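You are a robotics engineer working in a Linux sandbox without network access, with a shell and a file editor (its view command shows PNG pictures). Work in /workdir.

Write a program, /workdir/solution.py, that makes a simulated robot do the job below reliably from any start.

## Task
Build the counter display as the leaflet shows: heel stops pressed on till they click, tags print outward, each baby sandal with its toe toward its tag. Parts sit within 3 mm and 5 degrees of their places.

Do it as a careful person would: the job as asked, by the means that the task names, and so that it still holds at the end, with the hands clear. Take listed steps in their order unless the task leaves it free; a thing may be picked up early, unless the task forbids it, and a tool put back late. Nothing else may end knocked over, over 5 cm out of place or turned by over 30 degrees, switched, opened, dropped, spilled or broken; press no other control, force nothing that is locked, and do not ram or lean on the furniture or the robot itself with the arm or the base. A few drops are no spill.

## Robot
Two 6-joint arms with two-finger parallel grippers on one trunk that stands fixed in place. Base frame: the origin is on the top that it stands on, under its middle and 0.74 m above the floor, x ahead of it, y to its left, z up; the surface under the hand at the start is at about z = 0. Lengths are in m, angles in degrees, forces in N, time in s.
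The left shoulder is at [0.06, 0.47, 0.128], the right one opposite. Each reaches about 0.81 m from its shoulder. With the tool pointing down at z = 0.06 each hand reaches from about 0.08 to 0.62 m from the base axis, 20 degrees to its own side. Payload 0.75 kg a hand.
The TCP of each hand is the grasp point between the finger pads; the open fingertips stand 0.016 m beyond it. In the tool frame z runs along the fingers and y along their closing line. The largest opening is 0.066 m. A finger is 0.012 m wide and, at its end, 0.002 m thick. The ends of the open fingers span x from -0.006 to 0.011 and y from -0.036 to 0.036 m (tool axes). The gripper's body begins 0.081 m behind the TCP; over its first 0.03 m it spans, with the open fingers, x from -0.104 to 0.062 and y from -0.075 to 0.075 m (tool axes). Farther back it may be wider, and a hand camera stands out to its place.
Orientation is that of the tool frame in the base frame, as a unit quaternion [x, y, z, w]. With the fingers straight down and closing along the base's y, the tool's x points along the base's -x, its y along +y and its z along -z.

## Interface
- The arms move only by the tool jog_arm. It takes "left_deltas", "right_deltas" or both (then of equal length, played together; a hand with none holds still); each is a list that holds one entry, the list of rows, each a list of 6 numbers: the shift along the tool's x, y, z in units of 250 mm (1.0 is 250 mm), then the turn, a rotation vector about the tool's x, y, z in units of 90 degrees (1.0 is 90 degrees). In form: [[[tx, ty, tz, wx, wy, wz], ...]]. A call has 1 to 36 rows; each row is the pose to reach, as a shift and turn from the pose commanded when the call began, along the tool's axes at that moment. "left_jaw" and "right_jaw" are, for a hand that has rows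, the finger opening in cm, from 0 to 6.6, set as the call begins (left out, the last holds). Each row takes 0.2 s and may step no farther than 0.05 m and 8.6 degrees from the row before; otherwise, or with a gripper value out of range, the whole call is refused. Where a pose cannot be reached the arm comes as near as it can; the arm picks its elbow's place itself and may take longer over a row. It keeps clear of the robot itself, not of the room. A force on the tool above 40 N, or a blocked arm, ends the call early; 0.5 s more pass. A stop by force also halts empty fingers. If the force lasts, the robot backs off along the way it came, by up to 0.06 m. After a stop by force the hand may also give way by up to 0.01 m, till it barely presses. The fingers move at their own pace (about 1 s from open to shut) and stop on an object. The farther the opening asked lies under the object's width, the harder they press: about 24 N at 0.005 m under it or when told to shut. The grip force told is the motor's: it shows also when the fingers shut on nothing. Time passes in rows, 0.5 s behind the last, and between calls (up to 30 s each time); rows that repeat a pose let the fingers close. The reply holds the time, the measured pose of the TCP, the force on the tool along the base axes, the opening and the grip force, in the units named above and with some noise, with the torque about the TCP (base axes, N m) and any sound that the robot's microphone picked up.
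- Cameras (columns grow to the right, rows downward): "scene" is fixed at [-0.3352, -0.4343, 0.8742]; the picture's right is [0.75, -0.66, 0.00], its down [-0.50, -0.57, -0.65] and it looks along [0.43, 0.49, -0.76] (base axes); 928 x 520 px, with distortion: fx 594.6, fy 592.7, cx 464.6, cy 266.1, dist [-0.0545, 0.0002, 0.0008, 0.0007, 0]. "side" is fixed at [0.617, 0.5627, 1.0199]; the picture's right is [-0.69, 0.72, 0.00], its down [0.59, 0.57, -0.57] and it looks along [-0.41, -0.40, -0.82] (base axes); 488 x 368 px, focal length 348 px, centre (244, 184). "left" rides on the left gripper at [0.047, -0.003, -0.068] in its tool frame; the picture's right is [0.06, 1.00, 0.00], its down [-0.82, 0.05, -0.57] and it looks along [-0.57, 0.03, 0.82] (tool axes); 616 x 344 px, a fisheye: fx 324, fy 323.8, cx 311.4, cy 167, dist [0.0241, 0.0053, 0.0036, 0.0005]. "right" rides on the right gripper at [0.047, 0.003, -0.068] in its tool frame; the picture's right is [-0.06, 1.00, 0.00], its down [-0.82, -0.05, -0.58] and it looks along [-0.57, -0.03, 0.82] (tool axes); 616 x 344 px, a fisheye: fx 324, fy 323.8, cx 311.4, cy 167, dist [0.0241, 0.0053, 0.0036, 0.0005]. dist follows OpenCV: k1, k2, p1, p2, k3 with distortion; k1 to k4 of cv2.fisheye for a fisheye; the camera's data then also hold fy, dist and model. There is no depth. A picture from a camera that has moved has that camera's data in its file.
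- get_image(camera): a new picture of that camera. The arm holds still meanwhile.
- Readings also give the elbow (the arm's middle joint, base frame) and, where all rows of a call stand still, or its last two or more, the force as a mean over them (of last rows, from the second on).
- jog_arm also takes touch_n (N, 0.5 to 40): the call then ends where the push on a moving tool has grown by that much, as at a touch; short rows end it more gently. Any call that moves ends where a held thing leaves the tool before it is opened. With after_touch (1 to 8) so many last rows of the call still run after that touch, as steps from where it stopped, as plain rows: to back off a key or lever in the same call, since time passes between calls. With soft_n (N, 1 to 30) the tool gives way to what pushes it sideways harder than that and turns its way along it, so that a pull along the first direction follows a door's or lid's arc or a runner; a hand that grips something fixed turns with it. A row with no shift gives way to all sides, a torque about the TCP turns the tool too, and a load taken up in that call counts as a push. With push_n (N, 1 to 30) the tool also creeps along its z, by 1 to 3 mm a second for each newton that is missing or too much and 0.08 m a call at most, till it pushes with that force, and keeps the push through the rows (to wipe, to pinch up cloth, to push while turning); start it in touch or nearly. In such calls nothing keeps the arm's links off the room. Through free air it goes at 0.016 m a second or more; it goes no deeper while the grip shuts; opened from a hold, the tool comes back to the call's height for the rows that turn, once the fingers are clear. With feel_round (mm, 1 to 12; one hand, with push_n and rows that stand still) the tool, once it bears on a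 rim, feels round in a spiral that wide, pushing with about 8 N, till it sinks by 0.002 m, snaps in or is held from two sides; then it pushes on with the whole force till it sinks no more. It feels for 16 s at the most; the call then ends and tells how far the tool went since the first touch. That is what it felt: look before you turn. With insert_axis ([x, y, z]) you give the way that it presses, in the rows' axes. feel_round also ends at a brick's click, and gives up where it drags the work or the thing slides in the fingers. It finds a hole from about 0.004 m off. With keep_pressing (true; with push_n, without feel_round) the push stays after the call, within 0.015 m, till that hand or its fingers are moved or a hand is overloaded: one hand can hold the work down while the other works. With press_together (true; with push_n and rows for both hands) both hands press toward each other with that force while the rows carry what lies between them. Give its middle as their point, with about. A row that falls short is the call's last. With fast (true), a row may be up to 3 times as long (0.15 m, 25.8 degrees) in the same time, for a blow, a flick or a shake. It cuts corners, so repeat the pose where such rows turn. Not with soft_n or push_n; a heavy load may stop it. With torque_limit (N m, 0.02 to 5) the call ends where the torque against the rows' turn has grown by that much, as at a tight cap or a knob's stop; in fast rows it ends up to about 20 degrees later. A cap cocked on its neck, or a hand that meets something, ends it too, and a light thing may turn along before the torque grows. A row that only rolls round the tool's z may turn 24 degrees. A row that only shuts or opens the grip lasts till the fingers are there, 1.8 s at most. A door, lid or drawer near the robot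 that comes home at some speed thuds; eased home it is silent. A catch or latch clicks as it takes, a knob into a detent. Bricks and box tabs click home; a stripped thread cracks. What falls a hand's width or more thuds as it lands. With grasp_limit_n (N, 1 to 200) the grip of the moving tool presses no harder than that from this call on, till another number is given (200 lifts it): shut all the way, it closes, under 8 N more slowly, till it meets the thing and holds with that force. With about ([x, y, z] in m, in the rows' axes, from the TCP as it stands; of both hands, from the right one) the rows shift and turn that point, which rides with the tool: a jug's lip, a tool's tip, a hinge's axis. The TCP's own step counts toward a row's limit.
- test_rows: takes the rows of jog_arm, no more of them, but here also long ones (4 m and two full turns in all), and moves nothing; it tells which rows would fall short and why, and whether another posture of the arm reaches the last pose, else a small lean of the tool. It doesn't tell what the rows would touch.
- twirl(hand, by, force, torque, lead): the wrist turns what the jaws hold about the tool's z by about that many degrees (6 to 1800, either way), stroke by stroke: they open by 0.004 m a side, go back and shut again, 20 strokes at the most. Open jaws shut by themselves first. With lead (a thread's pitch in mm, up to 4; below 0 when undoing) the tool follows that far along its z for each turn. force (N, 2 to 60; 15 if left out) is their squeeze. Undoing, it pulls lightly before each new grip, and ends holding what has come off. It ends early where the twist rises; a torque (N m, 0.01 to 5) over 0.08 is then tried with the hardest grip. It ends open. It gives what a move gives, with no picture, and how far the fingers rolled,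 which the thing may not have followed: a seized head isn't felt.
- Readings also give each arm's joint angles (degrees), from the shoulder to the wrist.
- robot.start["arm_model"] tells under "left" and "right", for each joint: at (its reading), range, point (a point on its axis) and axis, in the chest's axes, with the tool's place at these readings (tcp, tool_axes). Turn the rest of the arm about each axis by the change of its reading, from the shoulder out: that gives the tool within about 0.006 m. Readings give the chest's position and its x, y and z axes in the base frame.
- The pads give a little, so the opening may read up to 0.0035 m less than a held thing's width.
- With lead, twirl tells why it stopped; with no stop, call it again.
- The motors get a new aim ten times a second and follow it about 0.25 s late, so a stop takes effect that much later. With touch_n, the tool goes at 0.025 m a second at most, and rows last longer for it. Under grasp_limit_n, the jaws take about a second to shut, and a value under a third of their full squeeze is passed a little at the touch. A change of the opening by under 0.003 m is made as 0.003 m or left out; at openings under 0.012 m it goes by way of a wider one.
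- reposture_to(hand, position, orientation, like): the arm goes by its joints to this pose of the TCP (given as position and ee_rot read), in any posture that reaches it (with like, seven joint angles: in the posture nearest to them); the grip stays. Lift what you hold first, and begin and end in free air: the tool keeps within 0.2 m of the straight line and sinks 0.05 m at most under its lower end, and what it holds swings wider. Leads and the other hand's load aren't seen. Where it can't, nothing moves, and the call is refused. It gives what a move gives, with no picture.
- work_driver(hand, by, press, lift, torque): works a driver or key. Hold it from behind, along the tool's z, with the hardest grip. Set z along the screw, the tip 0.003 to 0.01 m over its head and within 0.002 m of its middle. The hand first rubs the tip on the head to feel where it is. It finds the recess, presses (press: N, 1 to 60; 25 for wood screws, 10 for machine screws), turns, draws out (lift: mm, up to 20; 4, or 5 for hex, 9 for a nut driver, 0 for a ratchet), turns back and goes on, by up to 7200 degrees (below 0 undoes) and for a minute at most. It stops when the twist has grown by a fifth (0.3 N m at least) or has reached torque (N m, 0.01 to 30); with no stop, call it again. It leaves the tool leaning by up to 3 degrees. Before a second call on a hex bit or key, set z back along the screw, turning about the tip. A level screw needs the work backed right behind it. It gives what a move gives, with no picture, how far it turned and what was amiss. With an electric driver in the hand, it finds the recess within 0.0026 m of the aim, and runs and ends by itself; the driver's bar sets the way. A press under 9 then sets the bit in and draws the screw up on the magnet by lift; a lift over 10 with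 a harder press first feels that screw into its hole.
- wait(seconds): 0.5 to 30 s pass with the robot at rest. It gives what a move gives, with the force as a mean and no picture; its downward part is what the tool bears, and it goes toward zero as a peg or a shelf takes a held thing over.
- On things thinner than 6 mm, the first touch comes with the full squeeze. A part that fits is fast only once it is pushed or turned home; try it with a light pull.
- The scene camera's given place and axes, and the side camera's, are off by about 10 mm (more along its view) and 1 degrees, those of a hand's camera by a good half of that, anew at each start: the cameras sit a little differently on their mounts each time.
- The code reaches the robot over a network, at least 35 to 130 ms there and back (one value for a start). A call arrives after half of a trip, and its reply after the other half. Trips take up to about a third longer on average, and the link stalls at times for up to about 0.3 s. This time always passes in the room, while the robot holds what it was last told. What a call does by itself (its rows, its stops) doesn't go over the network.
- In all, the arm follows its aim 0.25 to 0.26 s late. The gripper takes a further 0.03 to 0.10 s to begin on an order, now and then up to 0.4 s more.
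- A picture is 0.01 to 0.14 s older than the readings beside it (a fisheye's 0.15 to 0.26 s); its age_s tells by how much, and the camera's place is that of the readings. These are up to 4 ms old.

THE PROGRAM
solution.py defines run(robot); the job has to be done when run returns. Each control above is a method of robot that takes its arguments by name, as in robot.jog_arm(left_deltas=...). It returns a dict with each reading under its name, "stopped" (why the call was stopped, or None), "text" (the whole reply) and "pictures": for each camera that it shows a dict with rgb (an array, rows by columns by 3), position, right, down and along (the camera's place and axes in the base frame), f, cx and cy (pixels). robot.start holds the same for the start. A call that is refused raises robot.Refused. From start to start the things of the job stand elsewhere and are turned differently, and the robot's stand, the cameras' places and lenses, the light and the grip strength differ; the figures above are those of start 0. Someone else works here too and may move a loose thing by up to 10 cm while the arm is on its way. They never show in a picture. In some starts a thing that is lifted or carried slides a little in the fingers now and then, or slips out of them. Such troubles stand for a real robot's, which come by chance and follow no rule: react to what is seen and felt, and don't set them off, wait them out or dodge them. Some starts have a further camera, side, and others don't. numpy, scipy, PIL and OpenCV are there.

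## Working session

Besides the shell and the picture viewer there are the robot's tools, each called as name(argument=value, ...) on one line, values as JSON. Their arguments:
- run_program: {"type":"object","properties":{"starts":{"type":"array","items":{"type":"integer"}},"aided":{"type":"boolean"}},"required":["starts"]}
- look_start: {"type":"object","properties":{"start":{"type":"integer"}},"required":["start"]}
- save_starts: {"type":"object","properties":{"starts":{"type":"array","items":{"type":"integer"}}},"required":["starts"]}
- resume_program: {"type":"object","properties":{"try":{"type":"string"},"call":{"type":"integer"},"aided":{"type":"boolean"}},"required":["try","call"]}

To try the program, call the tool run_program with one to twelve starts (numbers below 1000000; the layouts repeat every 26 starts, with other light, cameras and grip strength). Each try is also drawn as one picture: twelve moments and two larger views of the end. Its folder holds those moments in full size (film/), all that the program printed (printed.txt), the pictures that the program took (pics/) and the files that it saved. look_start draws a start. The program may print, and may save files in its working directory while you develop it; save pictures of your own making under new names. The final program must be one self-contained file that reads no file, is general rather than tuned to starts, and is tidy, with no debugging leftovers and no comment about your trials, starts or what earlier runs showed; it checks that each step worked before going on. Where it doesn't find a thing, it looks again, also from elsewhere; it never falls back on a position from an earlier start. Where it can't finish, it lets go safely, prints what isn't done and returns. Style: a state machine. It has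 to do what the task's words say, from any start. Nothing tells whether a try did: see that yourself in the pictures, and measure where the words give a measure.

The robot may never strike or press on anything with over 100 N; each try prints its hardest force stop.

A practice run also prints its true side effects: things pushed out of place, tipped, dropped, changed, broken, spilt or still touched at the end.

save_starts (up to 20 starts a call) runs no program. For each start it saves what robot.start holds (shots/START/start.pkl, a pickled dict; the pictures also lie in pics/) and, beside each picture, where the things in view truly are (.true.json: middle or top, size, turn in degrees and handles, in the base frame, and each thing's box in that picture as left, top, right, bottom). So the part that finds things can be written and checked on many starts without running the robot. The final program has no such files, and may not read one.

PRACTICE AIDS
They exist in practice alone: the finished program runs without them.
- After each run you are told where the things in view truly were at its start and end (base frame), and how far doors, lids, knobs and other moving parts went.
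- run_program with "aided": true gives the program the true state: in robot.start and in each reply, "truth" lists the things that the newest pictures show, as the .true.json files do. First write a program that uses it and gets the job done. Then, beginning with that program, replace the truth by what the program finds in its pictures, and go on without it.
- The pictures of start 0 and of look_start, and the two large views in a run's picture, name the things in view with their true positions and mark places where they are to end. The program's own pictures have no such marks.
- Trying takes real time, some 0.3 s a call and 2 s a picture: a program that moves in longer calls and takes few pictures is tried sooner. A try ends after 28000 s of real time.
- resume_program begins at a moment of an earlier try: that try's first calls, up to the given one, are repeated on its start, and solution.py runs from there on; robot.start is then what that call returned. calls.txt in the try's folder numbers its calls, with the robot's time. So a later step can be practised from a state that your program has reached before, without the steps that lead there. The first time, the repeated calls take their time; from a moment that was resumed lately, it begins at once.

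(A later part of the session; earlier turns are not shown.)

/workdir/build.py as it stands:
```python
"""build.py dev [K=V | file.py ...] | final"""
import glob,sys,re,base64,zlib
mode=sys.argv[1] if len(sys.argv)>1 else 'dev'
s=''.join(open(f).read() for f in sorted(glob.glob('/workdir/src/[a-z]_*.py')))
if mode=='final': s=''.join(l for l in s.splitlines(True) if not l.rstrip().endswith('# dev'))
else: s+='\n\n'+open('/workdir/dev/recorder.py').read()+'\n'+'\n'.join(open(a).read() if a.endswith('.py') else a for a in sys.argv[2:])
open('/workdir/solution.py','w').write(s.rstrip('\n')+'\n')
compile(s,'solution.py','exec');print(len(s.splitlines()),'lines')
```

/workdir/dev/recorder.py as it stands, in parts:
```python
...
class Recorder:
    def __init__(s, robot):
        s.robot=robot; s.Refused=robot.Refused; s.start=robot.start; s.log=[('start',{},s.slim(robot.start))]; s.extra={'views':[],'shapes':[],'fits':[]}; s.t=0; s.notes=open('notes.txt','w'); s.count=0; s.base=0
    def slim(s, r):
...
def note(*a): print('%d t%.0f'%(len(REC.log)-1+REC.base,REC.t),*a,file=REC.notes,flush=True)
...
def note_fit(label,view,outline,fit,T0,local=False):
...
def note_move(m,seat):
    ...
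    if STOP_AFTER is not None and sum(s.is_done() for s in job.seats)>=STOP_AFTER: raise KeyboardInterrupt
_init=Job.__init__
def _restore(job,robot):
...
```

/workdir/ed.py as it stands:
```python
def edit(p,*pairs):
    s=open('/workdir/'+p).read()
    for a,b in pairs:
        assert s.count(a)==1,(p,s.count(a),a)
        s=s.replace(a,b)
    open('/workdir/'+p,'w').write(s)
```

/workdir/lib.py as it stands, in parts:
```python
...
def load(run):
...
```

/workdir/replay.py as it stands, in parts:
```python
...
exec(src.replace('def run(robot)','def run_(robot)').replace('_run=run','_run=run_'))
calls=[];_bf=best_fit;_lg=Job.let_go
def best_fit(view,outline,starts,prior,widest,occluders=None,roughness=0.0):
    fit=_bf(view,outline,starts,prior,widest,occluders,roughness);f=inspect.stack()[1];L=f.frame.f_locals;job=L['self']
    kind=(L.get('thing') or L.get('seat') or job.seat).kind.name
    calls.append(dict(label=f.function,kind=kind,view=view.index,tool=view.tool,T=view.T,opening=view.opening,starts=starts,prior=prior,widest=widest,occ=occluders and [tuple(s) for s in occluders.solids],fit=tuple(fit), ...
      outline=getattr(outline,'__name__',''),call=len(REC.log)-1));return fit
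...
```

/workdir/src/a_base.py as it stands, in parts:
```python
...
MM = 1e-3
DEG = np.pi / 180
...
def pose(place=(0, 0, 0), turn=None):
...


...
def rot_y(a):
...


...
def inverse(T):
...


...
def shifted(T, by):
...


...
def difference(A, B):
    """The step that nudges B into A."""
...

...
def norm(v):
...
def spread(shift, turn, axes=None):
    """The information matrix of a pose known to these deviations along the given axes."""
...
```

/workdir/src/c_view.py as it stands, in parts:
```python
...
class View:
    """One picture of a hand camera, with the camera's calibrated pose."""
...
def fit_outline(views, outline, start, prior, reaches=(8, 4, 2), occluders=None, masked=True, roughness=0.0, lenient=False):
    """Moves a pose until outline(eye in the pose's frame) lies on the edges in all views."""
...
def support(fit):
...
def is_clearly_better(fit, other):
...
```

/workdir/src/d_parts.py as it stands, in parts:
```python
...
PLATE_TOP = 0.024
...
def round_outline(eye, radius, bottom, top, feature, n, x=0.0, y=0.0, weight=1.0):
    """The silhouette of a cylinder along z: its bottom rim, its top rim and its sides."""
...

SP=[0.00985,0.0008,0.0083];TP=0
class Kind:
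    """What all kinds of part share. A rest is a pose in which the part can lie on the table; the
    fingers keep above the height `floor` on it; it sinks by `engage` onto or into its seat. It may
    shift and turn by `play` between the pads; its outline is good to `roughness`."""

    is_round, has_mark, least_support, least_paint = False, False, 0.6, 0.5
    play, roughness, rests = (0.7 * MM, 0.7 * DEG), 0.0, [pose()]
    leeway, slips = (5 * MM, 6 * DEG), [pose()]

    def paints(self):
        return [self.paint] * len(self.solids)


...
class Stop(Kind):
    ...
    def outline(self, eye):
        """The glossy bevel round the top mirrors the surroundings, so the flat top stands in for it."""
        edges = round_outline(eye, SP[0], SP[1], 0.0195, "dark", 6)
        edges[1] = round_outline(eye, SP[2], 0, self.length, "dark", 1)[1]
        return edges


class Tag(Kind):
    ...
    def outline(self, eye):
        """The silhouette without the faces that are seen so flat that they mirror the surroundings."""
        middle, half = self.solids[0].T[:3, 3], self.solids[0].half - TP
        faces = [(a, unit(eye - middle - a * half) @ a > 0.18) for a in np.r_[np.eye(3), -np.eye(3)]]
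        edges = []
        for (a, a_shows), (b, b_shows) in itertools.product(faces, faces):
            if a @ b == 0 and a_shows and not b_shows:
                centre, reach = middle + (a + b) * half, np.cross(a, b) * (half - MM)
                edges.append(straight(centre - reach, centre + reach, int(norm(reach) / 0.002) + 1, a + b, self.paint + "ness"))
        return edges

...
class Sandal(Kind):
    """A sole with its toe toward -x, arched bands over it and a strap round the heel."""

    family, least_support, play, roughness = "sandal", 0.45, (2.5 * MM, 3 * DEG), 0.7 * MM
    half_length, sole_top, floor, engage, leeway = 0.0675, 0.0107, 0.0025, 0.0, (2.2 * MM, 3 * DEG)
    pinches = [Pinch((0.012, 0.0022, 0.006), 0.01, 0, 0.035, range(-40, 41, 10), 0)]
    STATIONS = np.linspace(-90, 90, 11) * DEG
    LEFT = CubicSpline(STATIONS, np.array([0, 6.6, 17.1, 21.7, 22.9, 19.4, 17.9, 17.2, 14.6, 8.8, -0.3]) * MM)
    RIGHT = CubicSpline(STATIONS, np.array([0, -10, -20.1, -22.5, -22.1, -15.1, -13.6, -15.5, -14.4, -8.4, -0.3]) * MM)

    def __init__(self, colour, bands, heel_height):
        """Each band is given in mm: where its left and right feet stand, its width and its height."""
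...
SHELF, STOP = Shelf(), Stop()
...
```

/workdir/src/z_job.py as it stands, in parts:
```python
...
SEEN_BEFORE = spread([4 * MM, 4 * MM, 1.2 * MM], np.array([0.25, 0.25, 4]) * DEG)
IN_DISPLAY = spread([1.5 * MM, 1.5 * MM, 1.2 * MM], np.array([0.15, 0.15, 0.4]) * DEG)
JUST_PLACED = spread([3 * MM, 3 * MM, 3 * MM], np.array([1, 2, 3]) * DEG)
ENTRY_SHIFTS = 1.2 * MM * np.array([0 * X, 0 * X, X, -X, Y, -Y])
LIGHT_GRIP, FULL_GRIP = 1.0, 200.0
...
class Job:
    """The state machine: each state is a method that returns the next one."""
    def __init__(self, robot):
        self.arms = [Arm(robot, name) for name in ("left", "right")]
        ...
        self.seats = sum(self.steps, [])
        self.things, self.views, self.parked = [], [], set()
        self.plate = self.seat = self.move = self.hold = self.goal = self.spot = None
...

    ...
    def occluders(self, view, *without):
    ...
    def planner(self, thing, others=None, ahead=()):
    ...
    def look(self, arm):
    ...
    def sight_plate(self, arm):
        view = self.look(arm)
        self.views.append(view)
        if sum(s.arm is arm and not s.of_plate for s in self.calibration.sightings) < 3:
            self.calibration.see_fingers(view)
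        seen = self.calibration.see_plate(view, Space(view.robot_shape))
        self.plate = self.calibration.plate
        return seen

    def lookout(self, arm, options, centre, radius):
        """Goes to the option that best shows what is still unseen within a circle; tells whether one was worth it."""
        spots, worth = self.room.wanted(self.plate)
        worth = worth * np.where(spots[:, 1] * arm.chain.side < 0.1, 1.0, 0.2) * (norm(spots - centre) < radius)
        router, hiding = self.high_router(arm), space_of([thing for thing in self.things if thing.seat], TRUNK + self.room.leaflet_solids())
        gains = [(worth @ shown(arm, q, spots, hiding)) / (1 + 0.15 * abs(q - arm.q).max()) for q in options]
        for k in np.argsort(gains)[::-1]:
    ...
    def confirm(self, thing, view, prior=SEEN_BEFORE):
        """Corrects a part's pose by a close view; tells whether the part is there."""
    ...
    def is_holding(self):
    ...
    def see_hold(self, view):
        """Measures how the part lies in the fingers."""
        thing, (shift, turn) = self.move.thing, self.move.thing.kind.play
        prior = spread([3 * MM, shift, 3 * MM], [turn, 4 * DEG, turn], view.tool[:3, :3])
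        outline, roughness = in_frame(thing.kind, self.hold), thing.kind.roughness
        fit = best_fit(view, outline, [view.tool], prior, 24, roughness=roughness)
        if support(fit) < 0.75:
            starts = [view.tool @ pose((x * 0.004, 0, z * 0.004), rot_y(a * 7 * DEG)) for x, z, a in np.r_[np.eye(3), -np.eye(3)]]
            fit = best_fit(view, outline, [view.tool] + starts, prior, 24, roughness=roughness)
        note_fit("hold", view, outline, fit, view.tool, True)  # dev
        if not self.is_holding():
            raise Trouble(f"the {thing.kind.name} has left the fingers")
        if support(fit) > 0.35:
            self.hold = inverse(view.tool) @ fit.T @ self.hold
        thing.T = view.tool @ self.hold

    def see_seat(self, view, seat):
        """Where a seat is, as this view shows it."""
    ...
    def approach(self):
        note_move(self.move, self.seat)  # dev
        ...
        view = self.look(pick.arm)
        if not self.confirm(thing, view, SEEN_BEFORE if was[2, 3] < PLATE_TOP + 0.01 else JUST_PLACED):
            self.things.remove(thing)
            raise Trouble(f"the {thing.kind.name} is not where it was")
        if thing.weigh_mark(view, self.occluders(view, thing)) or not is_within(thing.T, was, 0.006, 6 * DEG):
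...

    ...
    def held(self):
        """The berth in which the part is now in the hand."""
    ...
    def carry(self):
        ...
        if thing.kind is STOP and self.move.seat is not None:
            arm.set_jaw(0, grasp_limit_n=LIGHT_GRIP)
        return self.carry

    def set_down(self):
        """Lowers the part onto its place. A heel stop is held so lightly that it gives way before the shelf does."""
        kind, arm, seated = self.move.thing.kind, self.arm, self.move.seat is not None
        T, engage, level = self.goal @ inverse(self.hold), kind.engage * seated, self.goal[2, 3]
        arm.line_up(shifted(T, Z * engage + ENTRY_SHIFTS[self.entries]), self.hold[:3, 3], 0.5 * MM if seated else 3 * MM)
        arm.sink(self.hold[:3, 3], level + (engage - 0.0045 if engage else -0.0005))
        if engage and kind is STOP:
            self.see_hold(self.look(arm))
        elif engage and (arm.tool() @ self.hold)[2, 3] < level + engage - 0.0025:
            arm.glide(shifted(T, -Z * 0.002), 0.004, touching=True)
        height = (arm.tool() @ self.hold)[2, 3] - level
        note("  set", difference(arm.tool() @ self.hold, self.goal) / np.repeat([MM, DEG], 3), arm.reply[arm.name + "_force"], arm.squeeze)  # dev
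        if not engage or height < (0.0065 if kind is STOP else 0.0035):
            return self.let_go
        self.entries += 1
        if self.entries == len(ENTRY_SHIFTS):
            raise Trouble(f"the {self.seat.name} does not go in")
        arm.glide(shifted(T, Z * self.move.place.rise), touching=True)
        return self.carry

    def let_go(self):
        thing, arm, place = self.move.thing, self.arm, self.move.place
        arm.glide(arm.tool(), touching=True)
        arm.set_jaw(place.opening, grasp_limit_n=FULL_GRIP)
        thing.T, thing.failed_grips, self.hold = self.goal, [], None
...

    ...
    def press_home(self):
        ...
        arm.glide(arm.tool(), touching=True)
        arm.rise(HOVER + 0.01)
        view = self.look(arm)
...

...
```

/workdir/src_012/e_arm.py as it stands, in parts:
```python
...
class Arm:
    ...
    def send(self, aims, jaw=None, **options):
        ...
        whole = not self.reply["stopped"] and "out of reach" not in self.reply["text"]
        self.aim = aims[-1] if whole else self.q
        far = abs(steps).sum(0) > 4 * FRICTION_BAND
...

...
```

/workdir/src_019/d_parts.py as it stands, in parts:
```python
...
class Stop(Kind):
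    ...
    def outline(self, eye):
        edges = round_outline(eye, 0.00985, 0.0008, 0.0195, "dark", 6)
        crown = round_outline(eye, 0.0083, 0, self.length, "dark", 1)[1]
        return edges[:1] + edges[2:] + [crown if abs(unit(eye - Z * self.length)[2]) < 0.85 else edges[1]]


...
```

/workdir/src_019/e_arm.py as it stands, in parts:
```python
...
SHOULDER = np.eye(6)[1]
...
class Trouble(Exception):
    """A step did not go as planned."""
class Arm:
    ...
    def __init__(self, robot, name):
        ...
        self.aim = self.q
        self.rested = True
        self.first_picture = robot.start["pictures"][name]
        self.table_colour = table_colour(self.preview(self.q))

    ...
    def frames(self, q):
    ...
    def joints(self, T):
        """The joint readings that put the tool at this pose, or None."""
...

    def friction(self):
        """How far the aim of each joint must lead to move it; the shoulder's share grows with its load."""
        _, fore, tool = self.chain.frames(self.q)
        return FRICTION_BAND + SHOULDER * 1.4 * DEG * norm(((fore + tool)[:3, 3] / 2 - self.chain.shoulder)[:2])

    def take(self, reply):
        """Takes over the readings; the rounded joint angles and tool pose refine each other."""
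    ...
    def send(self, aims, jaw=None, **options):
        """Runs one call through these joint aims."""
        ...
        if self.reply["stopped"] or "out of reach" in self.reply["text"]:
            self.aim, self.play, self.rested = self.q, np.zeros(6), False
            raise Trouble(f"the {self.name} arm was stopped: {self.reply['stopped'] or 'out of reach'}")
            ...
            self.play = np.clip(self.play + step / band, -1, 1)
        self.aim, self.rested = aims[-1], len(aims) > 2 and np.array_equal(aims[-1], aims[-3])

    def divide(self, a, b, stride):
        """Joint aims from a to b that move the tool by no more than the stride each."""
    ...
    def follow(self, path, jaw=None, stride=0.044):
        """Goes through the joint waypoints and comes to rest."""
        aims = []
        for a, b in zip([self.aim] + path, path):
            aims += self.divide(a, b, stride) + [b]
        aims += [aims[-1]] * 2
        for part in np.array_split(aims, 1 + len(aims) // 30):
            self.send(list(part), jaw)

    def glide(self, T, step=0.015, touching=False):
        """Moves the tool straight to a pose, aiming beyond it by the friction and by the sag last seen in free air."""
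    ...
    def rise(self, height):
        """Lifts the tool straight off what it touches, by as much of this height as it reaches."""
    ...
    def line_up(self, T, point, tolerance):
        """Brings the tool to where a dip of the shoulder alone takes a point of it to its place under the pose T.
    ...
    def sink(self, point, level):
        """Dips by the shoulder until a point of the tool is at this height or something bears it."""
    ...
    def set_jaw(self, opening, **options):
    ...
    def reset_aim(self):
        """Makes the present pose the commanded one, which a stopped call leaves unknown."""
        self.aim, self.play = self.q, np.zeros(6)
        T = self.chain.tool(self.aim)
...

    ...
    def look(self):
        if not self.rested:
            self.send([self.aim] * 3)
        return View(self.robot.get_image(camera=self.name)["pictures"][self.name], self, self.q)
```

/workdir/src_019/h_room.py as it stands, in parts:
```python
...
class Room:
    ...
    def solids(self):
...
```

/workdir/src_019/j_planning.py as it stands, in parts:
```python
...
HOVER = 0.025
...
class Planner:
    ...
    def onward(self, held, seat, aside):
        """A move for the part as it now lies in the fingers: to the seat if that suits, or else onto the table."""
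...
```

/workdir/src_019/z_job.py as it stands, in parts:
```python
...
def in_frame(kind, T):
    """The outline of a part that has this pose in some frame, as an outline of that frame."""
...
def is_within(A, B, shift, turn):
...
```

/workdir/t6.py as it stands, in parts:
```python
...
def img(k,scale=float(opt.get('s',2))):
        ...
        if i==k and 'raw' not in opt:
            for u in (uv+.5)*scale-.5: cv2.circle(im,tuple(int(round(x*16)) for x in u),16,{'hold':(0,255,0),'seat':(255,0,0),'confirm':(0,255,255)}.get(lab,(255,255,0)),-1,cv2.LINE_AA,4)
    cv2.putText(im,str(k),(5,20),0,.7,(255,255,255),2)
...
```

```bash
cd /workdir && cat > e1.py <<'EOF'
from ed import edit
edit('src/d_parts.py',
('SP=[0.00985,0.0008,0.0083];TP=0\n',''),
('''    fingers keep above the height `floor` on it; it sinks by `engage` onto or into its seat. It may
    shift and turn by `play` between the pads; its outline is good to `roughness`."""''',
'''    fingers keep above the height `floor` on it; it sinks by `engage` onto or into its seat. Its outline
    is good to `roughness`, and its pose between the pads can be seen only to `blur`."""'''),
('play, roughness, rests = (0.7 * MM, 0.7 * DEG), 0.0, [pose()]','blur, roughness, rests = (0.0, 0.0), 0.0, [pose()]'),
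('round_outline(eye, SP[0], SP[1], 0.0195, "dark", 6)','round_outline(eye, 0.0095, 0.001, 0.0195, "dark", 6)'),
('round_outline(eye, SP[2], 0,','round_outline(eye, 0.0083, 0,'),
('self.solids[0].half - TP','self.solids[0].half - 0.3 * MM'),
('family, least_support, play, roughness = "sandal", 0.45, (2.5 * MM, 3 * DEG), 0.7 * MM','family, least_support, blur, roughness = "sandal", 0.45, (3.5 * MM, 5 * DEG), 0.7 * MM'))
edit('src/e_arm.py',
('        self.rested = True\n',''),
('''    def friction(self):
        """How far the aim of each joint must lead to move it; the shoulder's share grows with its load."""
        _, fore, tool = self.chain.frames(self.q)''','''    def friction(self, q=None):
        """How far the aim of each joint must lead to move it; the shoulder's share grows with its load."""
        _, fore, tool = self.chain.frames(self.q if q is None else q)'''),
('self.aim, self.play, self.rested = self.q, np.zeros(6), False','self.aim, self.play = self.q, np.zeros(6)'),
('self.aim, self.rested = aims[-1], len(aims) > 2 and np.array_equal(aims[-1], aims[-3])','self.aim = aims[-1]'),
('''        """Goes through the joint waypoints and comes to rest."""
        aims = []
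        for a, b in zip([self.aim] + path, path):
            aims += self.divide(a, b, stride) + [b]
        aims += [aims[-1]] * 2
''','''        """Goes through the joint waypoints and comes to rest. A rising shoulder has both weight and friction against it."""
        aims = [self.aim]
        for a, b in zip([self.aim + SHOULDER * (self.q - self.aim)] + path, path):
            for q in (a, b):
                aims += self.divide(aims[-1], q - 2 * (b[1] < a[1]) * SHOULDER * self.friction(q), stride)
        aims = aims[1:] + aims[-1:] * 2
'''),
('''        if not self.rested:
            self.send([self.aim] * 3)
        return View(''','''        """Takes a picture once the arm stands still."""
        for _ in range(4):
            was = self.q
            self.take(self.robot.wait(seconds=0.5))
            if abs(self.q - was).max() < 0.1 * DEG:
                break
        return View('''))
edit('src/z_job.py',
('''JUST_PLACED = spread''','''AS_IT_IS = spread(0.2 * MM, 0.2 * DEG)
JUST_PLACED = spread'''),
('self.things, self.views, self.parked = [], [], set()','self.things, self.views, self.unconfirmed, self.parked = [], [], [], set()'),
('''        thing, (shift, turn) = self.move.thing, self.move.thing.kind.play
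        prior = spread([3 * MM, shift, 3 * MM], [turn, 4 * DEG, turn], view.tool[:3, :3])
        outline, roughness = in_frame(thing.kind, self.hold), thing.kind.roughness
        fit = best_fit(view, outline, [view.tool], prior, 24, roughness=roughness)
        if support(fit) < 0.75:
            starts = [view.tool @ pose((x * 0.004, 0, z * 0.004), rot_y(a * 7 * DEG)) for x, z, a in np.r_[np.eye(3), -np.eye(3)]]
            fit = best_fit(view, outline, [view.tool] + starts, prior, 24, roughness=roughness)
        note_fit("hold", view, outline, fit, view.tool, True)  # dev
        if not self.is_holding():
            raise Trouble(f"the {thing.kind.name} has left the fingers")
        if support(fit) > 0.35:
            self.hold = inverse(view.tool) @ fit.T @ self.hold
        thing.T = view.tool @ self.hold
''','''        thing, kind = self.move.thing, self.move.thing.kind
        if not self.is_holding():
            raise Trouble(f"the {kind.name} has left the fingers")
        prior = spread(np.array([3, 0.4, 3]) * MM, np.array([0.5, 4, 0.5]) * DEG, view.tool[:3, :3])
        outline = partial(in_frame, kind.outline, self.hold)
        fit = best_fit(view, outline, [view.tool], prior, 24, roughness=kind.roughness)
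        if support(fit) < 0.75:
            starts = [view.tool @ pose((x * 0.004, 0, z * 0.004), rot_y(a * 7 * DEG)) for x, z, a in np.r_[np.eye(3), -np.eye(3)]]
            fit = best_fit(view, outline, [view.tool] + starts, prior, 24, roughness=kind.roughness)
        unchanged = fit_outline([view], outline, view.tool, AS_IT_IS, (2,), roughness=kind.roughness, lenient=True)
        is_credible = is_within(fit.T, view.tool, 1.2 * MM, 1.5 * DEG) or is_clearly_better(fit, unchanged)
        note_fit("hold %s %.0f" % ("+" if is_credible else "-", unchanged.matched), view, outline, fit, view.tool, True)  # dev
        if support(fit) > 0.35 and is_credible and not is_within(fit.T, view.tool, *kind.blur):
            self.hold = inverse(view.tool) @ fit.T @ self.hold
        thing.T = view.tool @ self.hold
'''),
('''        if not self.confirm(thing, view, SEEN_BEFORE if was[2, 3] < PLATE_TOP + 0.01 else JUST_PLACED):
            self.things.remove(thing)
''','''        found_again = any(kind is thing.kind and norm(place - self.spot) < 0.004 for kind, place in self.unconfirmed)
        if not self.confirm(thing, view, SEEN_BEFORE if was[2, 3] < PLATE_TOP + 0.01 else JUST_PLACED) and not found_again:
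            self.things.remove(thing)
            self.unconfirmed.append((thing.kind, self.spot))
'''),
('''        view = self.look(arm)
        self.see_hold(view)
        if not is_within(inverse(self.hold), self.move.place.grip.T, 0.004, 5 * DEG):
            self.move = self.planner(thing).onward(self.held(), self.seat, self.move.seat is None) or self.move
            note_move(self.move, self.seat)  # dev
        place = self.move.place
        above = shifted(place.part @ inverse(self.hold), Z * place.rise)
        if is_within(arm.tool(), above, 0.02, 5 * DEG):
            self.goal, self.spot = place.part, place.part[:3, 3]
            if self.move.seat is not None:
                self.goal = self.see_seat(view, self.seat) @ inverse(self.seat.pose(self.plate)) @ place.part
            return self.set_down
        q = arm.joints(above)
''','''        self.see_hold(self.look(arm))
        if not is_within(inverse(self.hold), self.move.place.grip.T, 0.004, 5 * DEG):
            self.move = self.planner(thing).onward(self.held(), self.seat, self.move.seat is None) or self.move
            note_move(self.move, self.seat)  # dev
        q = arm.joints(shifted(self.move.place.part @ inverse(self.hold), Z * self.move.place.rise))
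'''),
('''            arm.set_jaw(0, grasp_limit_n=LIGHT_GRIP)
        return self.carry
''','''            arm.set_jaw(0, grasp_limit_n=LIGHT_GRIP)
        return self.hover

    def hover(self):
        """Takes a last look at the part in the fingers and at its place below."""
        hold, view = self.hold, self.look(self.arm)
        self.see_hold(view)
        if not is_within(inverse(self.hold), inverse(hold), 0.004, 5 * DEG):
            return self.carry
        self.goal = self.move.place.part
        self.spot = self.goal[:3, 3]
        if self.move.seat is not None:
            self.goal = self.see_seat(view, self.seat) @ inverse(self.seat.pose(self.plate)) @ self.goal
        return self.set_down
'''),
('''        arm.line_up(shifted(T, Z * engage + ENTRY_SHIFTS[self.entries]), self.hold[:3, 3], 0.5 * MM if seated else 3 * MM)
        arm.sink(self.hold[:3, 3], level + (engage - 0.0045 if engage else -0.0005))
''','''        arm.line_up(shifted(T, Z * engage + ENTRY_SHIFTS[self.entries] * bool(engage)), self.hold[:3, 3], 0.5 * MM if seated else 3 * MM)
        arm.sink(self.hold[:3, 3], level + (engage - 0.0045 if engage else MM))
'''),
('''        height = (arm.tool() @ self.hold)[2, 3] - level
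        note("  set",''','''        miss = difference(arm.tool() @ self.hold, self.goal)
        note("  set",'''),
('''        if not engage or height < (0.0065 if kind is STOP else 0.0035):
            return self.let_go
''','''        if miss[2] < (0.0065 if kind is STOP else 0.0035) if engage else not seated or norm(miss[:2]) < (1.2 + 0.3 * self.entries) * MM:
            return self.let_go
'''),
('''        arm.glide(shifted(T, Z * self.move.place.rise), touching=True)
        return self.carry
''','''        arm.glide(shifted(T, Z * self.move.place.rise), touching=True)
        return self.hover
'''),
('''        arm.glide(arm.tool(), touching=True)
        arm.set_jaw(place.opening''','''        arm.set_jaw(place.opening'''),
('''        arm.glide(arm.tool(), touching=True)
        arm.rise(HOVER + 0.01)''','''        arm.rise(HOVER + 0.01)'''))
edit('dev/recorder.py',
("'fits':[]}","'fits':[],'calls':[]}"),
("_init=Job.__init__","""_bf=best_fit
def best_fit(view,outline,starts,prior,widest,occluders=None,roughness=0.0):
    fit=_bf(view,outline,starts,prior,widest,occluders,roughness);f=__import__('sys')._getframe(1);L=f.f_locals;job=L['self'];who=L.get('thing') or L.get('seat') or job.seat
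    REC.extra['calls'].append(dict(label=f.f_code.co_name,kind=who.kind.name if who else 'shelf',view=view.index,tool=view.tool,T=view.T,opening=view.opening,starts=starts,prior=prior,widest=widest,occ=occluders and [tuple(s) for s in occluders.solids],fit=tuple(fit),hold=job.hold,grip=job.move and job.move.pick.grip.T,outline=getattr(outline,'__name__',''),call=len(REC.log)-1));return fit
_init=Job.__init__"""))
edit('t6.py',(".get(lab,",".get(lab.split()[0],"))
EOF
python3 e1.py && python3 build.py dev
python3 - <<'EOF'
import pickle
log,extra=pickle.load(open('/workdir/runs/019_start5/log.pkl','rb'))
print(log[100][2]['text']); print(log[100][2].keys())
EOF
```

```text
2281 lines
t: 203.4
left_position: [0.3387, 0.4088, 0.2778]
left_ee_rot: [0.113, 0.993, -0.016, 0.011]
left_force: [3.4, -0.8, 0.8]
left_mean force: [3.12, -0.59, 1.15]
left_torque: [0.03, -0.13, 0.03]
left_gripper_width: 0.0396
left_finger_force: 0.1
left_joint angles: [11.2, -14.3, 0.0, 95.9, 1.7, 97.0, -1.7]
left_elbow: [0.0439, 0.473, 0.4328]
right_position: [0.5247, -0.2659, 0.0325]
right_ee_rot: [-0.044, 0.968, 0.041, 0.243]
right_force: [0.8, -0.4, 3.2]
right_mean force: [0.95, -0.03, 2.88]
right_torque: [-0.06, 0.12, -0.05]
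right_gripper_width: 0.04
right_finger_force: 0.0
right_joint angles: [26.3, 22.6, 0.0, 102.9, -14.6, 27.5, 32.3]
right_elbow: [0.2129, -0.3938, 0.3822]
right joints allow a turn about the tool's z of: [140.0, -210.0]
chest position: [-0.0, -0.0, 0.128]
chest axes: [[1.0, 0.0, 0.0], [0.0, 1.0, 0.0], [0.0, 0.0, 1.0]]
dict_keys(['stopped', 'text', 't', 'left_position', 'left_ee_rot', 'left_force', 'left_mean force', 'left_torque', 'left_gripper_width', 'left_finger_force', 'left_joint angles', 'left_elbow', 'right_position', 'right_ee_rot', 'right_force', 'right_mean force', 'right_torque', 'right_gripper_width', 'right_finger_force', 'right_joint angles', 'right_elbow', "right joints allow a turn about the tool's z of", 'chest position', 'chest axes', 'pictures'])
```

```bash
cd /workdir && python3 build.py dev && grep -n "def hover" -A 45 src/z_job.py | head -80; ls runs | tail -4
```

```text
2281 lines
365:    def hover(self):
366-        """Takes a last look at the part in the fingers and at its place below."""
367-        hold, view = self.hold, self.look(self.arm)
368-        self.see_hold(view)
369-        if not is_within(inverse(self.hold), inverse(hold), 0.004, 5 * DEG):
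370-            return self.carry
371-        self.goal = self.move.place.part
372-        self.spot = self.goal[:3, 3]
373-        if self.move.seat is not None:
374-            self.goal = self.see_seat(view, self.seat) @ inverse(self.seat.pose(self.plate)) @ self.goal
375-        return self.set_down
376-
377-    def set_down(self):
378-        """Lowers the part onto its place. A heel stop is held so lightly that it gives way before the shelf does."""
379-        kind, arm, seated = self.move.thing.kind, self.arm, self.move.seat is not None
380-        T, engage, level = self.goal @ inverse(self.hold), kind.engage * seated, self.goal[2, 3]
381-        arm.line_up(shifted(T, Z * engage + ENTRY_SHIFTS[self.entries] * bool(engage)), self.hold[:3, 3], 0.5 * MM if seated else 3 * MM)
382-        arm.sink(self.hold[:3, 3], level + (engage - 0.0045 if engage else MM))
383-        if engage and kind is STOP:
384-            self.see_hold(self.look(arm))
385-        elif engage and (arm.tool() @ self.hold)[2, 3] < level + engage - 0.0025:
386-            arm.glide(shifted(T, -Z * 0.002), 0.004, touching=True)
387-        miss = difference(arm.tool() @ self.hold, self.goal)
388-        note("  set", difference(arm.tool() @ self.hold, self.goal) / np.repeat([MM, DEG], 3), arm.reply[arm.name + "_force"], arm.squeeze)  # dev
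389-        if miss[2] < (0.0065 if kind is STOP else 0.0035) if engage else not seated or norm(miss[:2]) < (1.2 + 0.3 * self.entries) * MM:
390-            return self.let_go
391-        self.entries += 1
392-        if self.entries == len(ENTRY_SHIFTS):
393-            raise Trouble(f"the {self.seat.name} does not go in")
394-        arm.glide(shifted(T, Z * self.move.place.rise), touching=True)
395-        return self.hover
396-
397-    def let_go(self):
398-        thing, arm, place = self.move.thing, self.arm, self.move.place
399-        arm.set_jaw(place.opening, grasp_limit_n=FULL_GRIP)
400-        thing.T, thing.failed_grips, self.hold = self.goal, [], None
401-        if self.move.seat is not None:
402-            thing.T, thing.seat, self.seat.thing = self.seat.pose(self.plate), self.seat, thing
403-        arm.rise(self.planner(thing).rise(place.grip, self.goal, True))
404-        return self.check
405-
406-    def check(self):
407-        thing, view = self.move.thing, self.look(self.arm)
408-        if thing.seat is not None:
409-            self.verify(thing.seat, view)
410-        elif not self.confirm(thing, view):
017_start21
018_start21
019_start5
019_start6
```

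run_program(starts=[108,113,110,111])

```text
start 108: the program ran to its end; ended at 1239 s after 758 calls; force stops 0; side effects: none; picture: runs/020_start108/film.png
truly, at the start (base frame, m): short post middle [0.524, 0.302, 0.024], turned -10.0 degrees; short post middle [0.489, 0.214, 0.024], turned 162.0 degrees; display shelf middle [0.258, 0.204, 0.009], turned -91.0 degrees; article tag middle [0.605, -0.277, 0.017], turned -97.0 degrees; baby sandal middle [0.45, -0.411, 0.028], turned -108.0 degrees; medium post middle [0.451, 0.146, 0.042], turned -99.0 degrees; medium post middle [0.233, 0.419, 0.042], turned 34.0 degrees; display shelf middle [0.271, 0.283, 0.009], turned -89.0 degrees; article tag middle [0.481, -0.136, 0.017], turned 3.0 degrees; baby sandal middle [0.408, -0.253, 0.024], turned -12.0 degrees; tall post middle [0.353, 0.346, 0.059], turned -73.0 degrees; tall post middle [0.406, 0.281, 0.059], turned -109.0 degrees; display shelf middle [0.4, 0.423, 0.009], turned -93.0 degrees; article tag middle [0.657, -0.251, 0.017], turned 14.0 degrees; baby sandal middle [0.244, -0.229, 0.027], turned -74.0 degrees; heel stop middle [0.485, -0.272, 0.011], turned -58.0 degrees
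truly, at the end (base frame, m): short post middle [0.376, 0.085, 0.048], turned -32.0 degrees; short post middle [0.276, 0.085, 0.048], turned -173.0 degrees; display shelf middle [0.326, -0.085, 0.143], turned -90.0 degrees; article tag middle [0.209, 0.085, 0.033], turned -90.0 degrees; baby sandal middle [0.45, -0.411, 0.028], turned -108.0 degrees; medium post middle [0.376, 0.0, 0.066], turned -115.0 degrees; medium post middle [0.276, -0.001, 0.066], turned -15.0 degrees; display shelf middle [0.326, -0.001, 0.108], turned -89.0 degrees; article tag middle [0.209, 0.0, 0.033], turned -90.0 degrees; baby sandal middle [0.408, -0.253, 0.024], turned -12.0 degrees; tall post middle [0.377, -0.085, 0.083], turned -97.0 degrees; tall post middle [0.277, -0.085, 0.083], turned -154.0 degrees; display shelf middle [0.326, 0.085, 0.073], turned -90.0 degrees; article tag middle [0.657, -0.251, 0.017], turned 14.0 degrees; baby sandal middle [0.244, -0.229, 0.027], turned -74.0 degrees; heel stop middle [0.401, 0.0, 0.119], turned -27.0 degrees
The shelf in the right column sits badly and is placed again.
Trouble: no tag can be found and gripped.
Trouble: no tag can be found and gripped.
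Trouble: no tag can be found and gripped.
Trouble: no tag can be found and gripped.
Trouble: no tag can be found and gripped.
Trouble: no tag can be found and gripped.
Trouble: the right arm cannot reach that far.
Trouble: the right arm cannot reach that far.
Trouble: the right arm cannot reach that far.
Trouble: the right arm cannot reach that far.
Trouble: the right arm cannot reach that far.
Trouble: the right arm cannot reach that far.
Trouble: the right arm cannot reach that far.
Trouble: the right arm cannot reach that far.
Trouble: the right arm cannot reach that far.
Trouble: the right arm cannot reach that far.
Trouble: the right arm cannot reach that far.
Trouble: the right arm cannot reach that far.
Trouble: the right arm cannot reach that far.
Trouble: the right arm cannot reach that far.
Not done: green tag in the right column; red sandal in the left column; blue sandal in the middle column; green sandal in the right column.

start 113: the program ran to its end; ended at 1361 s after 892 calls; force stops 0; side effects: none; picture: runs/020_start113/film.png
truly, at the start (base frame, m): short post middle [0.396, 0.413, 0.024], turned -160.0 degrees; short post middle [0.415, -0.355, 0.024], turned -147.0 degrees; display shelf middle [0.065, 0.126, 0.009], turned -68.0 degrees; article tag middle [0.351, -0.483, 0.017], turned -136.0 degrees; baby sandal middle [0.216, -0.327, 0.028], turned -91.0 degrees; medium post middle [0.374, 0.344, 0.042], turned -173.0 degrees; medium post middle [0.41, 0.169, 0.042], turned -153.0 degrees; display shelf middle [0.296, 0.255, 0.009], turned -75.0 degrees; article tag middle [0.461, -0.103, 0.017], turned 119.0 degrees; baby sandal middle [0.228, -0.453, 0.024], turned 59.0 degrees; tall post middle [0.46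, 0.213, 0.059], turned -73.0 degrees; tall post middle [0.459, 0.323, 0.059], turned -95.0 degrees; display shelf middle [0.219, 0.439, 0.009], turned 13.0 degrees; article tag middle [0.337, -0.301, 0.017], turned -68.0 degrees; baby sandal middle [0.383, -0.228, 0.027], turned -100.0 degrees; heel stop middle [0.462, -0.009, 0.011], turned -22.0 degrees
truly, at the end (base frame, m): short post middle [0.375, 0.085, 0.048], turned -108.0 degrees; short post middle [0.275, 0.085, 0.048], turned -90.0 degrees; display shelf middle [0.326, -0.001, 0.108], turned -90.0 degrees; article tag middle [0.208, 0.085, 0.033], turned -90.0 degrees; baby sandal middle [0.318, 0.087, 0.101], turned -91.0 degrees; medium post middle [0.375, 0.0, 0.066], turned 158.0 degrees; medium post middle [0.276, 0.0, 0.066], turned 139.0 degrees; display shelf middle [0.324, 0.086, 0.073], turned -90.0 degrees; article tag middle [0.208, 0.001, 0.033], turned -90.0 degrees; baby sandal middle [0.318, 0.001, 0.132], turned -87.0 degrees; tall post middle [0.375, -0.085, 0.083], turned -101.0 degrees; tall post middle [0.275, -0.085, 0.083], turned -148.0 degrees; display shelf middle [0.325, -0.085, 0.143], turned -90.0 degrees; article tag middle [0.208, -0.084, 0.033], turned -90.0 degrees; baby sandal middle [0.318, -0.083, 0.17], turned -90.0 degrees; heel stop middle [0.399, 0.086, 0.084], turned 52.0 degrees
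Trouble: the heel stop is not where it was.
The red sandal in the left column sits badly and is placed again.
The green sandal in the right column sits badly and is placed again.
The green sandal in the right column sits badly and is placed again.
The display is built.

start 110: the program ran to its end; ended at 2810 s after 1519 calls; force stops 0; side effects: none; picture: runs/020_start110/film.png
truly, at the start (base frame, m): short post middle [0.483, 0.251, 0.024], turned 124.0 degrees; short post middle [0.365, -0.125, 0.024], turned 99.0 degrees; display shelf middle [0.318, 0.285, 0.009], turned -95.0 degrees; article tag middle [0.522, -0.236, 0.017], turned -69.0 degrees; baby sandal middle [0.212, -0.204, 0.028], turned -70.0 degrees; medium post middle [0.45, 0.356, 0.042], turned -40.0 degrees; medium post middle [0.574, 0.47, 0.042], turned -129.0 degrees; display shelf middle [0.262, 0.39, 0.009], turned -80.0 degrees; article tag middle [0.399, -0.333, 0.017], turned -26.0 degrees; baby sandal middle [0.145, -0.354, 0.024], turned 79.0 degrees; tall post middle [0.398, 0.407, 0.059], turned -100.0 degrees; tall post middle [0.574, 0.368, 0.059], turned -90.0 degrees; display shelf middle [0.34, 0.586, 0.009], turned 40.0 degrees; article tag middle [0.411, -0.259, 0.017], turned -7.0 degrees; baby sandal middle [0.197, -0.103, 0.027], turned -95.0 degrees; heel stop middle [0.533, -0.141, 0.011], turned -62.0 degrees
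truly, at the end (base frame, m): short post middle [0.375, 0.185, 0.048], turned 166.0 degrees; short post middle [0.275, 0.184, 0.048], turned 102.0 degrees; display shelf middle [0.325, 0.184, 0.073], turned -90.0 degrees; article tag middle [0.522, -0.236, 0.017], turned -69.0 degrees; baby sandal middle [0.212, -0.204, 0.028], turned -70.0 degrees; medium post middle [0.275, 0.1, 0.066], turned -29.0 degrees; medium post middle [0.376, 0.1, 0.066], turned -173.0 degrees; display shelf middle [0.325, 0.099, 0.108], turned -90.0 degrees; article tag middle [0.399, -0.333, 0.017], turned -26.0 degrees; baby sandal middle [0.145, -0.354, 0.024], turned 79.0 degrees; tall post middle [0.376, 0.015, 0.083], turned -144.0 degrees; tall post middle [0.271, 0.014, 0.084], turned -148.0 degrees; display shelf middle [0.316, 0.014, 0.147], turned -89.0 degrees; article tag middle [0.411, -0.259, 0.017], turned -7.0 degrees; baby sandal middle [0.197, -0.103, 0.027], turned -95.0 degrees; heel stop middle [0.533, -0.141, 0.011], turned -62.0 degrees
Trouble: the left arm was stopped: stopped in row 5 (left hand): the held thing left the tool; the commanded pose is now the measured one.
Trouble: the shelf is not where it was.
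Trouble: no shelf can be found and gripped.
Trouble: no shelf can be found and gripped.
Trouble: no shelf can be found and gripped.
Trouble: no shelf can be found and gripped.
Trouble: no shelf can be found and gripped.
Trouble: no shelf can be found and gripped.
Trouble: no shelf can be found and gripped.
Trouble: no shelf can be found and gripped.
Trouble: no shelf can be found and gripped.
Trouble: no shelf can be found and gripped.
Trouble: no shelf can be found and gripped.
Trouble: no shelf can be found and gripped.
Trouble: no shelf can be found and gripped.
Trouble: no shelf can be found and gripped.
Not done: shelf in the right column; heel stop in the left column; heel stop in the middle column; heel stop in the right column; red tag in the left column; blue tag in the middle column; green tag in the right column; red sandal in the left column; blue sandal in the middle column; green sandal in the right column.

start 111: the program ran to its end; ended at 1361 s after 846 calls; force stops 0; side effects: none; picture: runs/020_start111/film.png
truly, at the start (base frame, m): short post middle [0.464, 0.084, 0.024], turned 132.0 degrees; short post middle [0.48, -0.276, 0.024], turned 12.0 degrees; display shelf middle [0.188, 0.281, 0.009], turned -90.0 degrees; article tag middle [0.41, -0.106, 0.017], turned -105.0 degrees; baby sandal middle [0.404, -0.333, 0.028], turned 172.0 degrees; medium post middle [0.527, 0.493, 0.042], turned -110.0 degrees; medium post middle [0.571, 0.421, 0.042], turned -40.0 degrees; display shelf middle [0.266, 0.374, 0.009], turned -77.0 degrees; article tag middle [0.471, -0.068, 0.017], turned -161.0 degrees; baby sandal middle [0.092, -0.281, 0.024], turned -139.0 degrees; tall post middle [0.436, 0.32, 0.059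], turned -82.0 degrees; tall post middle [0.445, 0.432, 0.059], turned -52.0 degrees; display shelf middle [0.232, 0.513, 0.009], turned -122.0 degrees; article tag middle [0.505, -0.339, 0.017], turned 67.0 degrees; baby sandal middle [0.202, -0.14, 0.027], turned -96.0 degrees; heel stop middle [0.373, -0.203, 0.011], turned 138.0 degrees
truly, at the end (base frame, m): short post middle [0.375, 0.185, 0.048], turned 142.0 degrees; short post middle [0.275, 0.185, 0.048], turned 158.0 degrees; display shelf middle [0.326, 0.014, 0.143], turned -89.0 degrees; article tag middle [0.208, 0.184, 0.033], turned -90.0 degrees; baby sandal middle [0.317, 0.185, 0.101], turned -90.0 degrees; medium post middle [0.375, 0.1, 0.066], turned -166.0 degrees; medium post middle [0.275, 0.1, 0.066], turned -94.0 degrees; display shelf middle [0.324, 0.186, 0.073], turned -90.0 degrees; article tag middle [0.209, 0.099, 0.033], turned -90.0 degrees; baby sandal middle [0.318, 0.102, 0.132], turned -89.0 degrees; tall post middle [0.375, 0.015, 0.083], turned -116.0 degrees; tall post middle [0.275, 0.015, 0.083], turned -100.0 degrees; display shelf middle [0.325, 0.101, 0.108], turned -90.0 degrees; article tag middle [0.208, 0.015, 0.033], turned -90.0 degrees; baby sandal middle [0.317, 0.016, 0.17], turned -90.0 degrees; heel stop middle [0.399, 0.186, 0.084], turned -148.0 degrees
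The display is built.
```

```bash
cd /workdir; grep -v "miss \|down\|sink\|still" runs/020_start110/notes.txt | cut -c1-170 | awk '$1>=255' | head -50
```

```text
261 t444   set [ 0.2 -0.9  0.2  0.1  0.1  0. ] [3.2, -5.3, 2.9] 28.6
265 t449   seat v57 9/9 [ 0.2 -0.3  0.1 -0.  -0.  -0. ]
265 t449   verify tall post v57 36/38 [ 0.2 -0.5  0.1 -0.2  0.  -0. ]
265 t449 MOVE tall post (574.1 361.7 0.4 | 0.0 -0.3 1.4) -> tall post in the right column left tilt 15 15 open 40 cost 0.1 0.0
268 t454   confirm v58 29/29 [0.5 0.2 0.2 0.  0.  0. ]
273 t461   grip 0.0246 29.3 [ 0.2 -2.4 -2. ]
276 t464   hold + 12 v59 38/43 [-0.3 -0.1  0.2 -1.1  0.6  0.3]
279 t472   hold + 39 v60 38/44 [-0.  -0.   0.1 -0.1 -0.3  0. ]
279 t472   seat v60 17/17 [ 0.3 -0.2  0.2 -0.  -0.  -0. ]
287 t483   set [ 1.5 -1.4  0.3 -0.3 -0.  -0. ] [0.0, 0.2, 9.6] 28.6
291 t489   seat v61 23/23 [ 0.1 -0.1  0.1 -0.  -0.  -0. ]
291 t489   verify tall post v61 27/29 [ 0.3  0.3 -0.3  0.2 -0.1 -0. ]
291 t489 MOVE shelf (317.8 280.4 0.3 | 0.0 -0.1 -5.7) -> shelf in the left column left tilt 0 0 open 66 cost 0.0 0.1
294 t494   confirm v62 52/52 [ 0.7  0.3 -0.5  0.   0.1 -0.2]
299 t500   grip 0.057 29.4 [-0.2 -0.9 -0.5]
302 t503   hold + 46 v63 44/48 [-1.   0.1 -0.2  0.   0.  -0.1]
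305 t508   hold + 44 v64 44/48 [ 0.4 -0.  -0.1  0.  -0.1  0.1]
305 t508   seat v64 7/7 [ 0.2  0.1  0.   0.  -0.  -0. ]
310 t514   set [ 0.8 -0.7  0.4 -0.  -0.1 -0.3] [3.1, -4.7, 3.7] 28.4
314 t519   seat v65 28/28 [ 0.5  0.3  0.   0.  -0.  -0.1]
314 t519   verify shelf v65 50/52 [ 0.4 -1.   0.3 -0.1  0.5 -0.1]
314 t519 MOVE shelf (262.3 385.2 -0.0 | 0.1 0.0 9.4) -> shelf in the middle column left tilt 0 0 open 66 cost 0.1 0.1
317 t524   confirm v66 52/52 [-0.   0.1  0.2  0.   0.   0.2]
322 t530   grip 0.057 28.8 [ 1.   1.  -0.7]
325 t533   hold + 43 v67 44/46 [-0.6  0.1  0.1  0.1 -0.  -0.2]
328 t539   hold + 41 v68 41/46 [ 0.1 -0.  -0.1  0.   0.   0. ]
328 t539   seat v68 11/11 [ 0.   0.1 -0.   0.  -0.  -0. ]
332 t544   set [ 0.8 -0.7  0.7 -0.4 -0.3 -0.3] [4.4, -6.0, 4.3] 28.8
336 t549   seat v69 17/17 [ 0.1 -0.2  0.1  0.  -0.  -0.1]
336 t549   verify shelf v69 48/52 [ 0.6 -0.6  0.5  0.2  0.3 -0.3]
336 t549 MOVE shelf (342.4 581.8 0.1 | -0.0 0.0 129.1) -> shelf in the right column left tilt 10 10 open 66 cost 0.2 0.4
339 t555   confirm v70 50/52 [ 0.1 -0.2 -0.   0.1  0.   0.1]
344 t562   grip 0.057 29.1 [ 0.1  0.8 -0.9]
347 t564   hold + 44 v71 42/46 [-0.2 -0.  -0.5 -0.  -0.   0.1]
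351 t574   hold + 6 v72 42/46 [-0.7  0.1  6.6 -0.  -0.2 -0.1]
353 t575   hold + 41 v73 42/46 [ 0.  -0.   0.1 -0.  -0.1  0. ]
353 t575 MOVE shelf (323.8 13.7 161.1 | 0.4 0.2 -0.4) -> shelf in the right column left tilt 11 11 open 66 cost 0.2 0.4
356 t578   hold + 44 v74 44/48 [-0.2  0.   0.  -0.1  0.1 -0. ]
356 t578   seat v74 0/0 [0. 0. 0. 0. 0. 0.]
362 t586   ! jog_arm stopped in row 5 (left hand): the held thing left the tool; the commanded pose is now the measured one 
362 t586 TROUBLE the left arm was stopped: stopped in row 5 (left hand): the held thing left the tool; the commanded pose is now the measured one
368 t596 found [('shelf', '(369.2 -54.0 0.1 | -0.0 -0.0 0.1)')]
368 t596 MOVE shelf (369.2 -54.0 0.1 | -0.0 -0.0 0.1) -> relay (472.0 -428.0 0.0 | 0.0 0.0 0.0) right tilt 0 0 open 66 cost 0.9 0.0
372 t608   confirm v76 0/30 [0. 0. 0. 0. 0. 0.]
372 t608 TROUBLE the shelf is not where it was
382 t622   plate v78 35/35 [ 0.5 -0.5  0.   0.  -0.   0. ]
382 t622 found []
395 t649   plate v80 104/108 [-0.1 -1.1  0.4  0.   0.1 -0.1]
395 t649 found []
402 t663   plate v84 70/70 [ 0.2  0.3  0.3 -0.2  0.   0.1]
```

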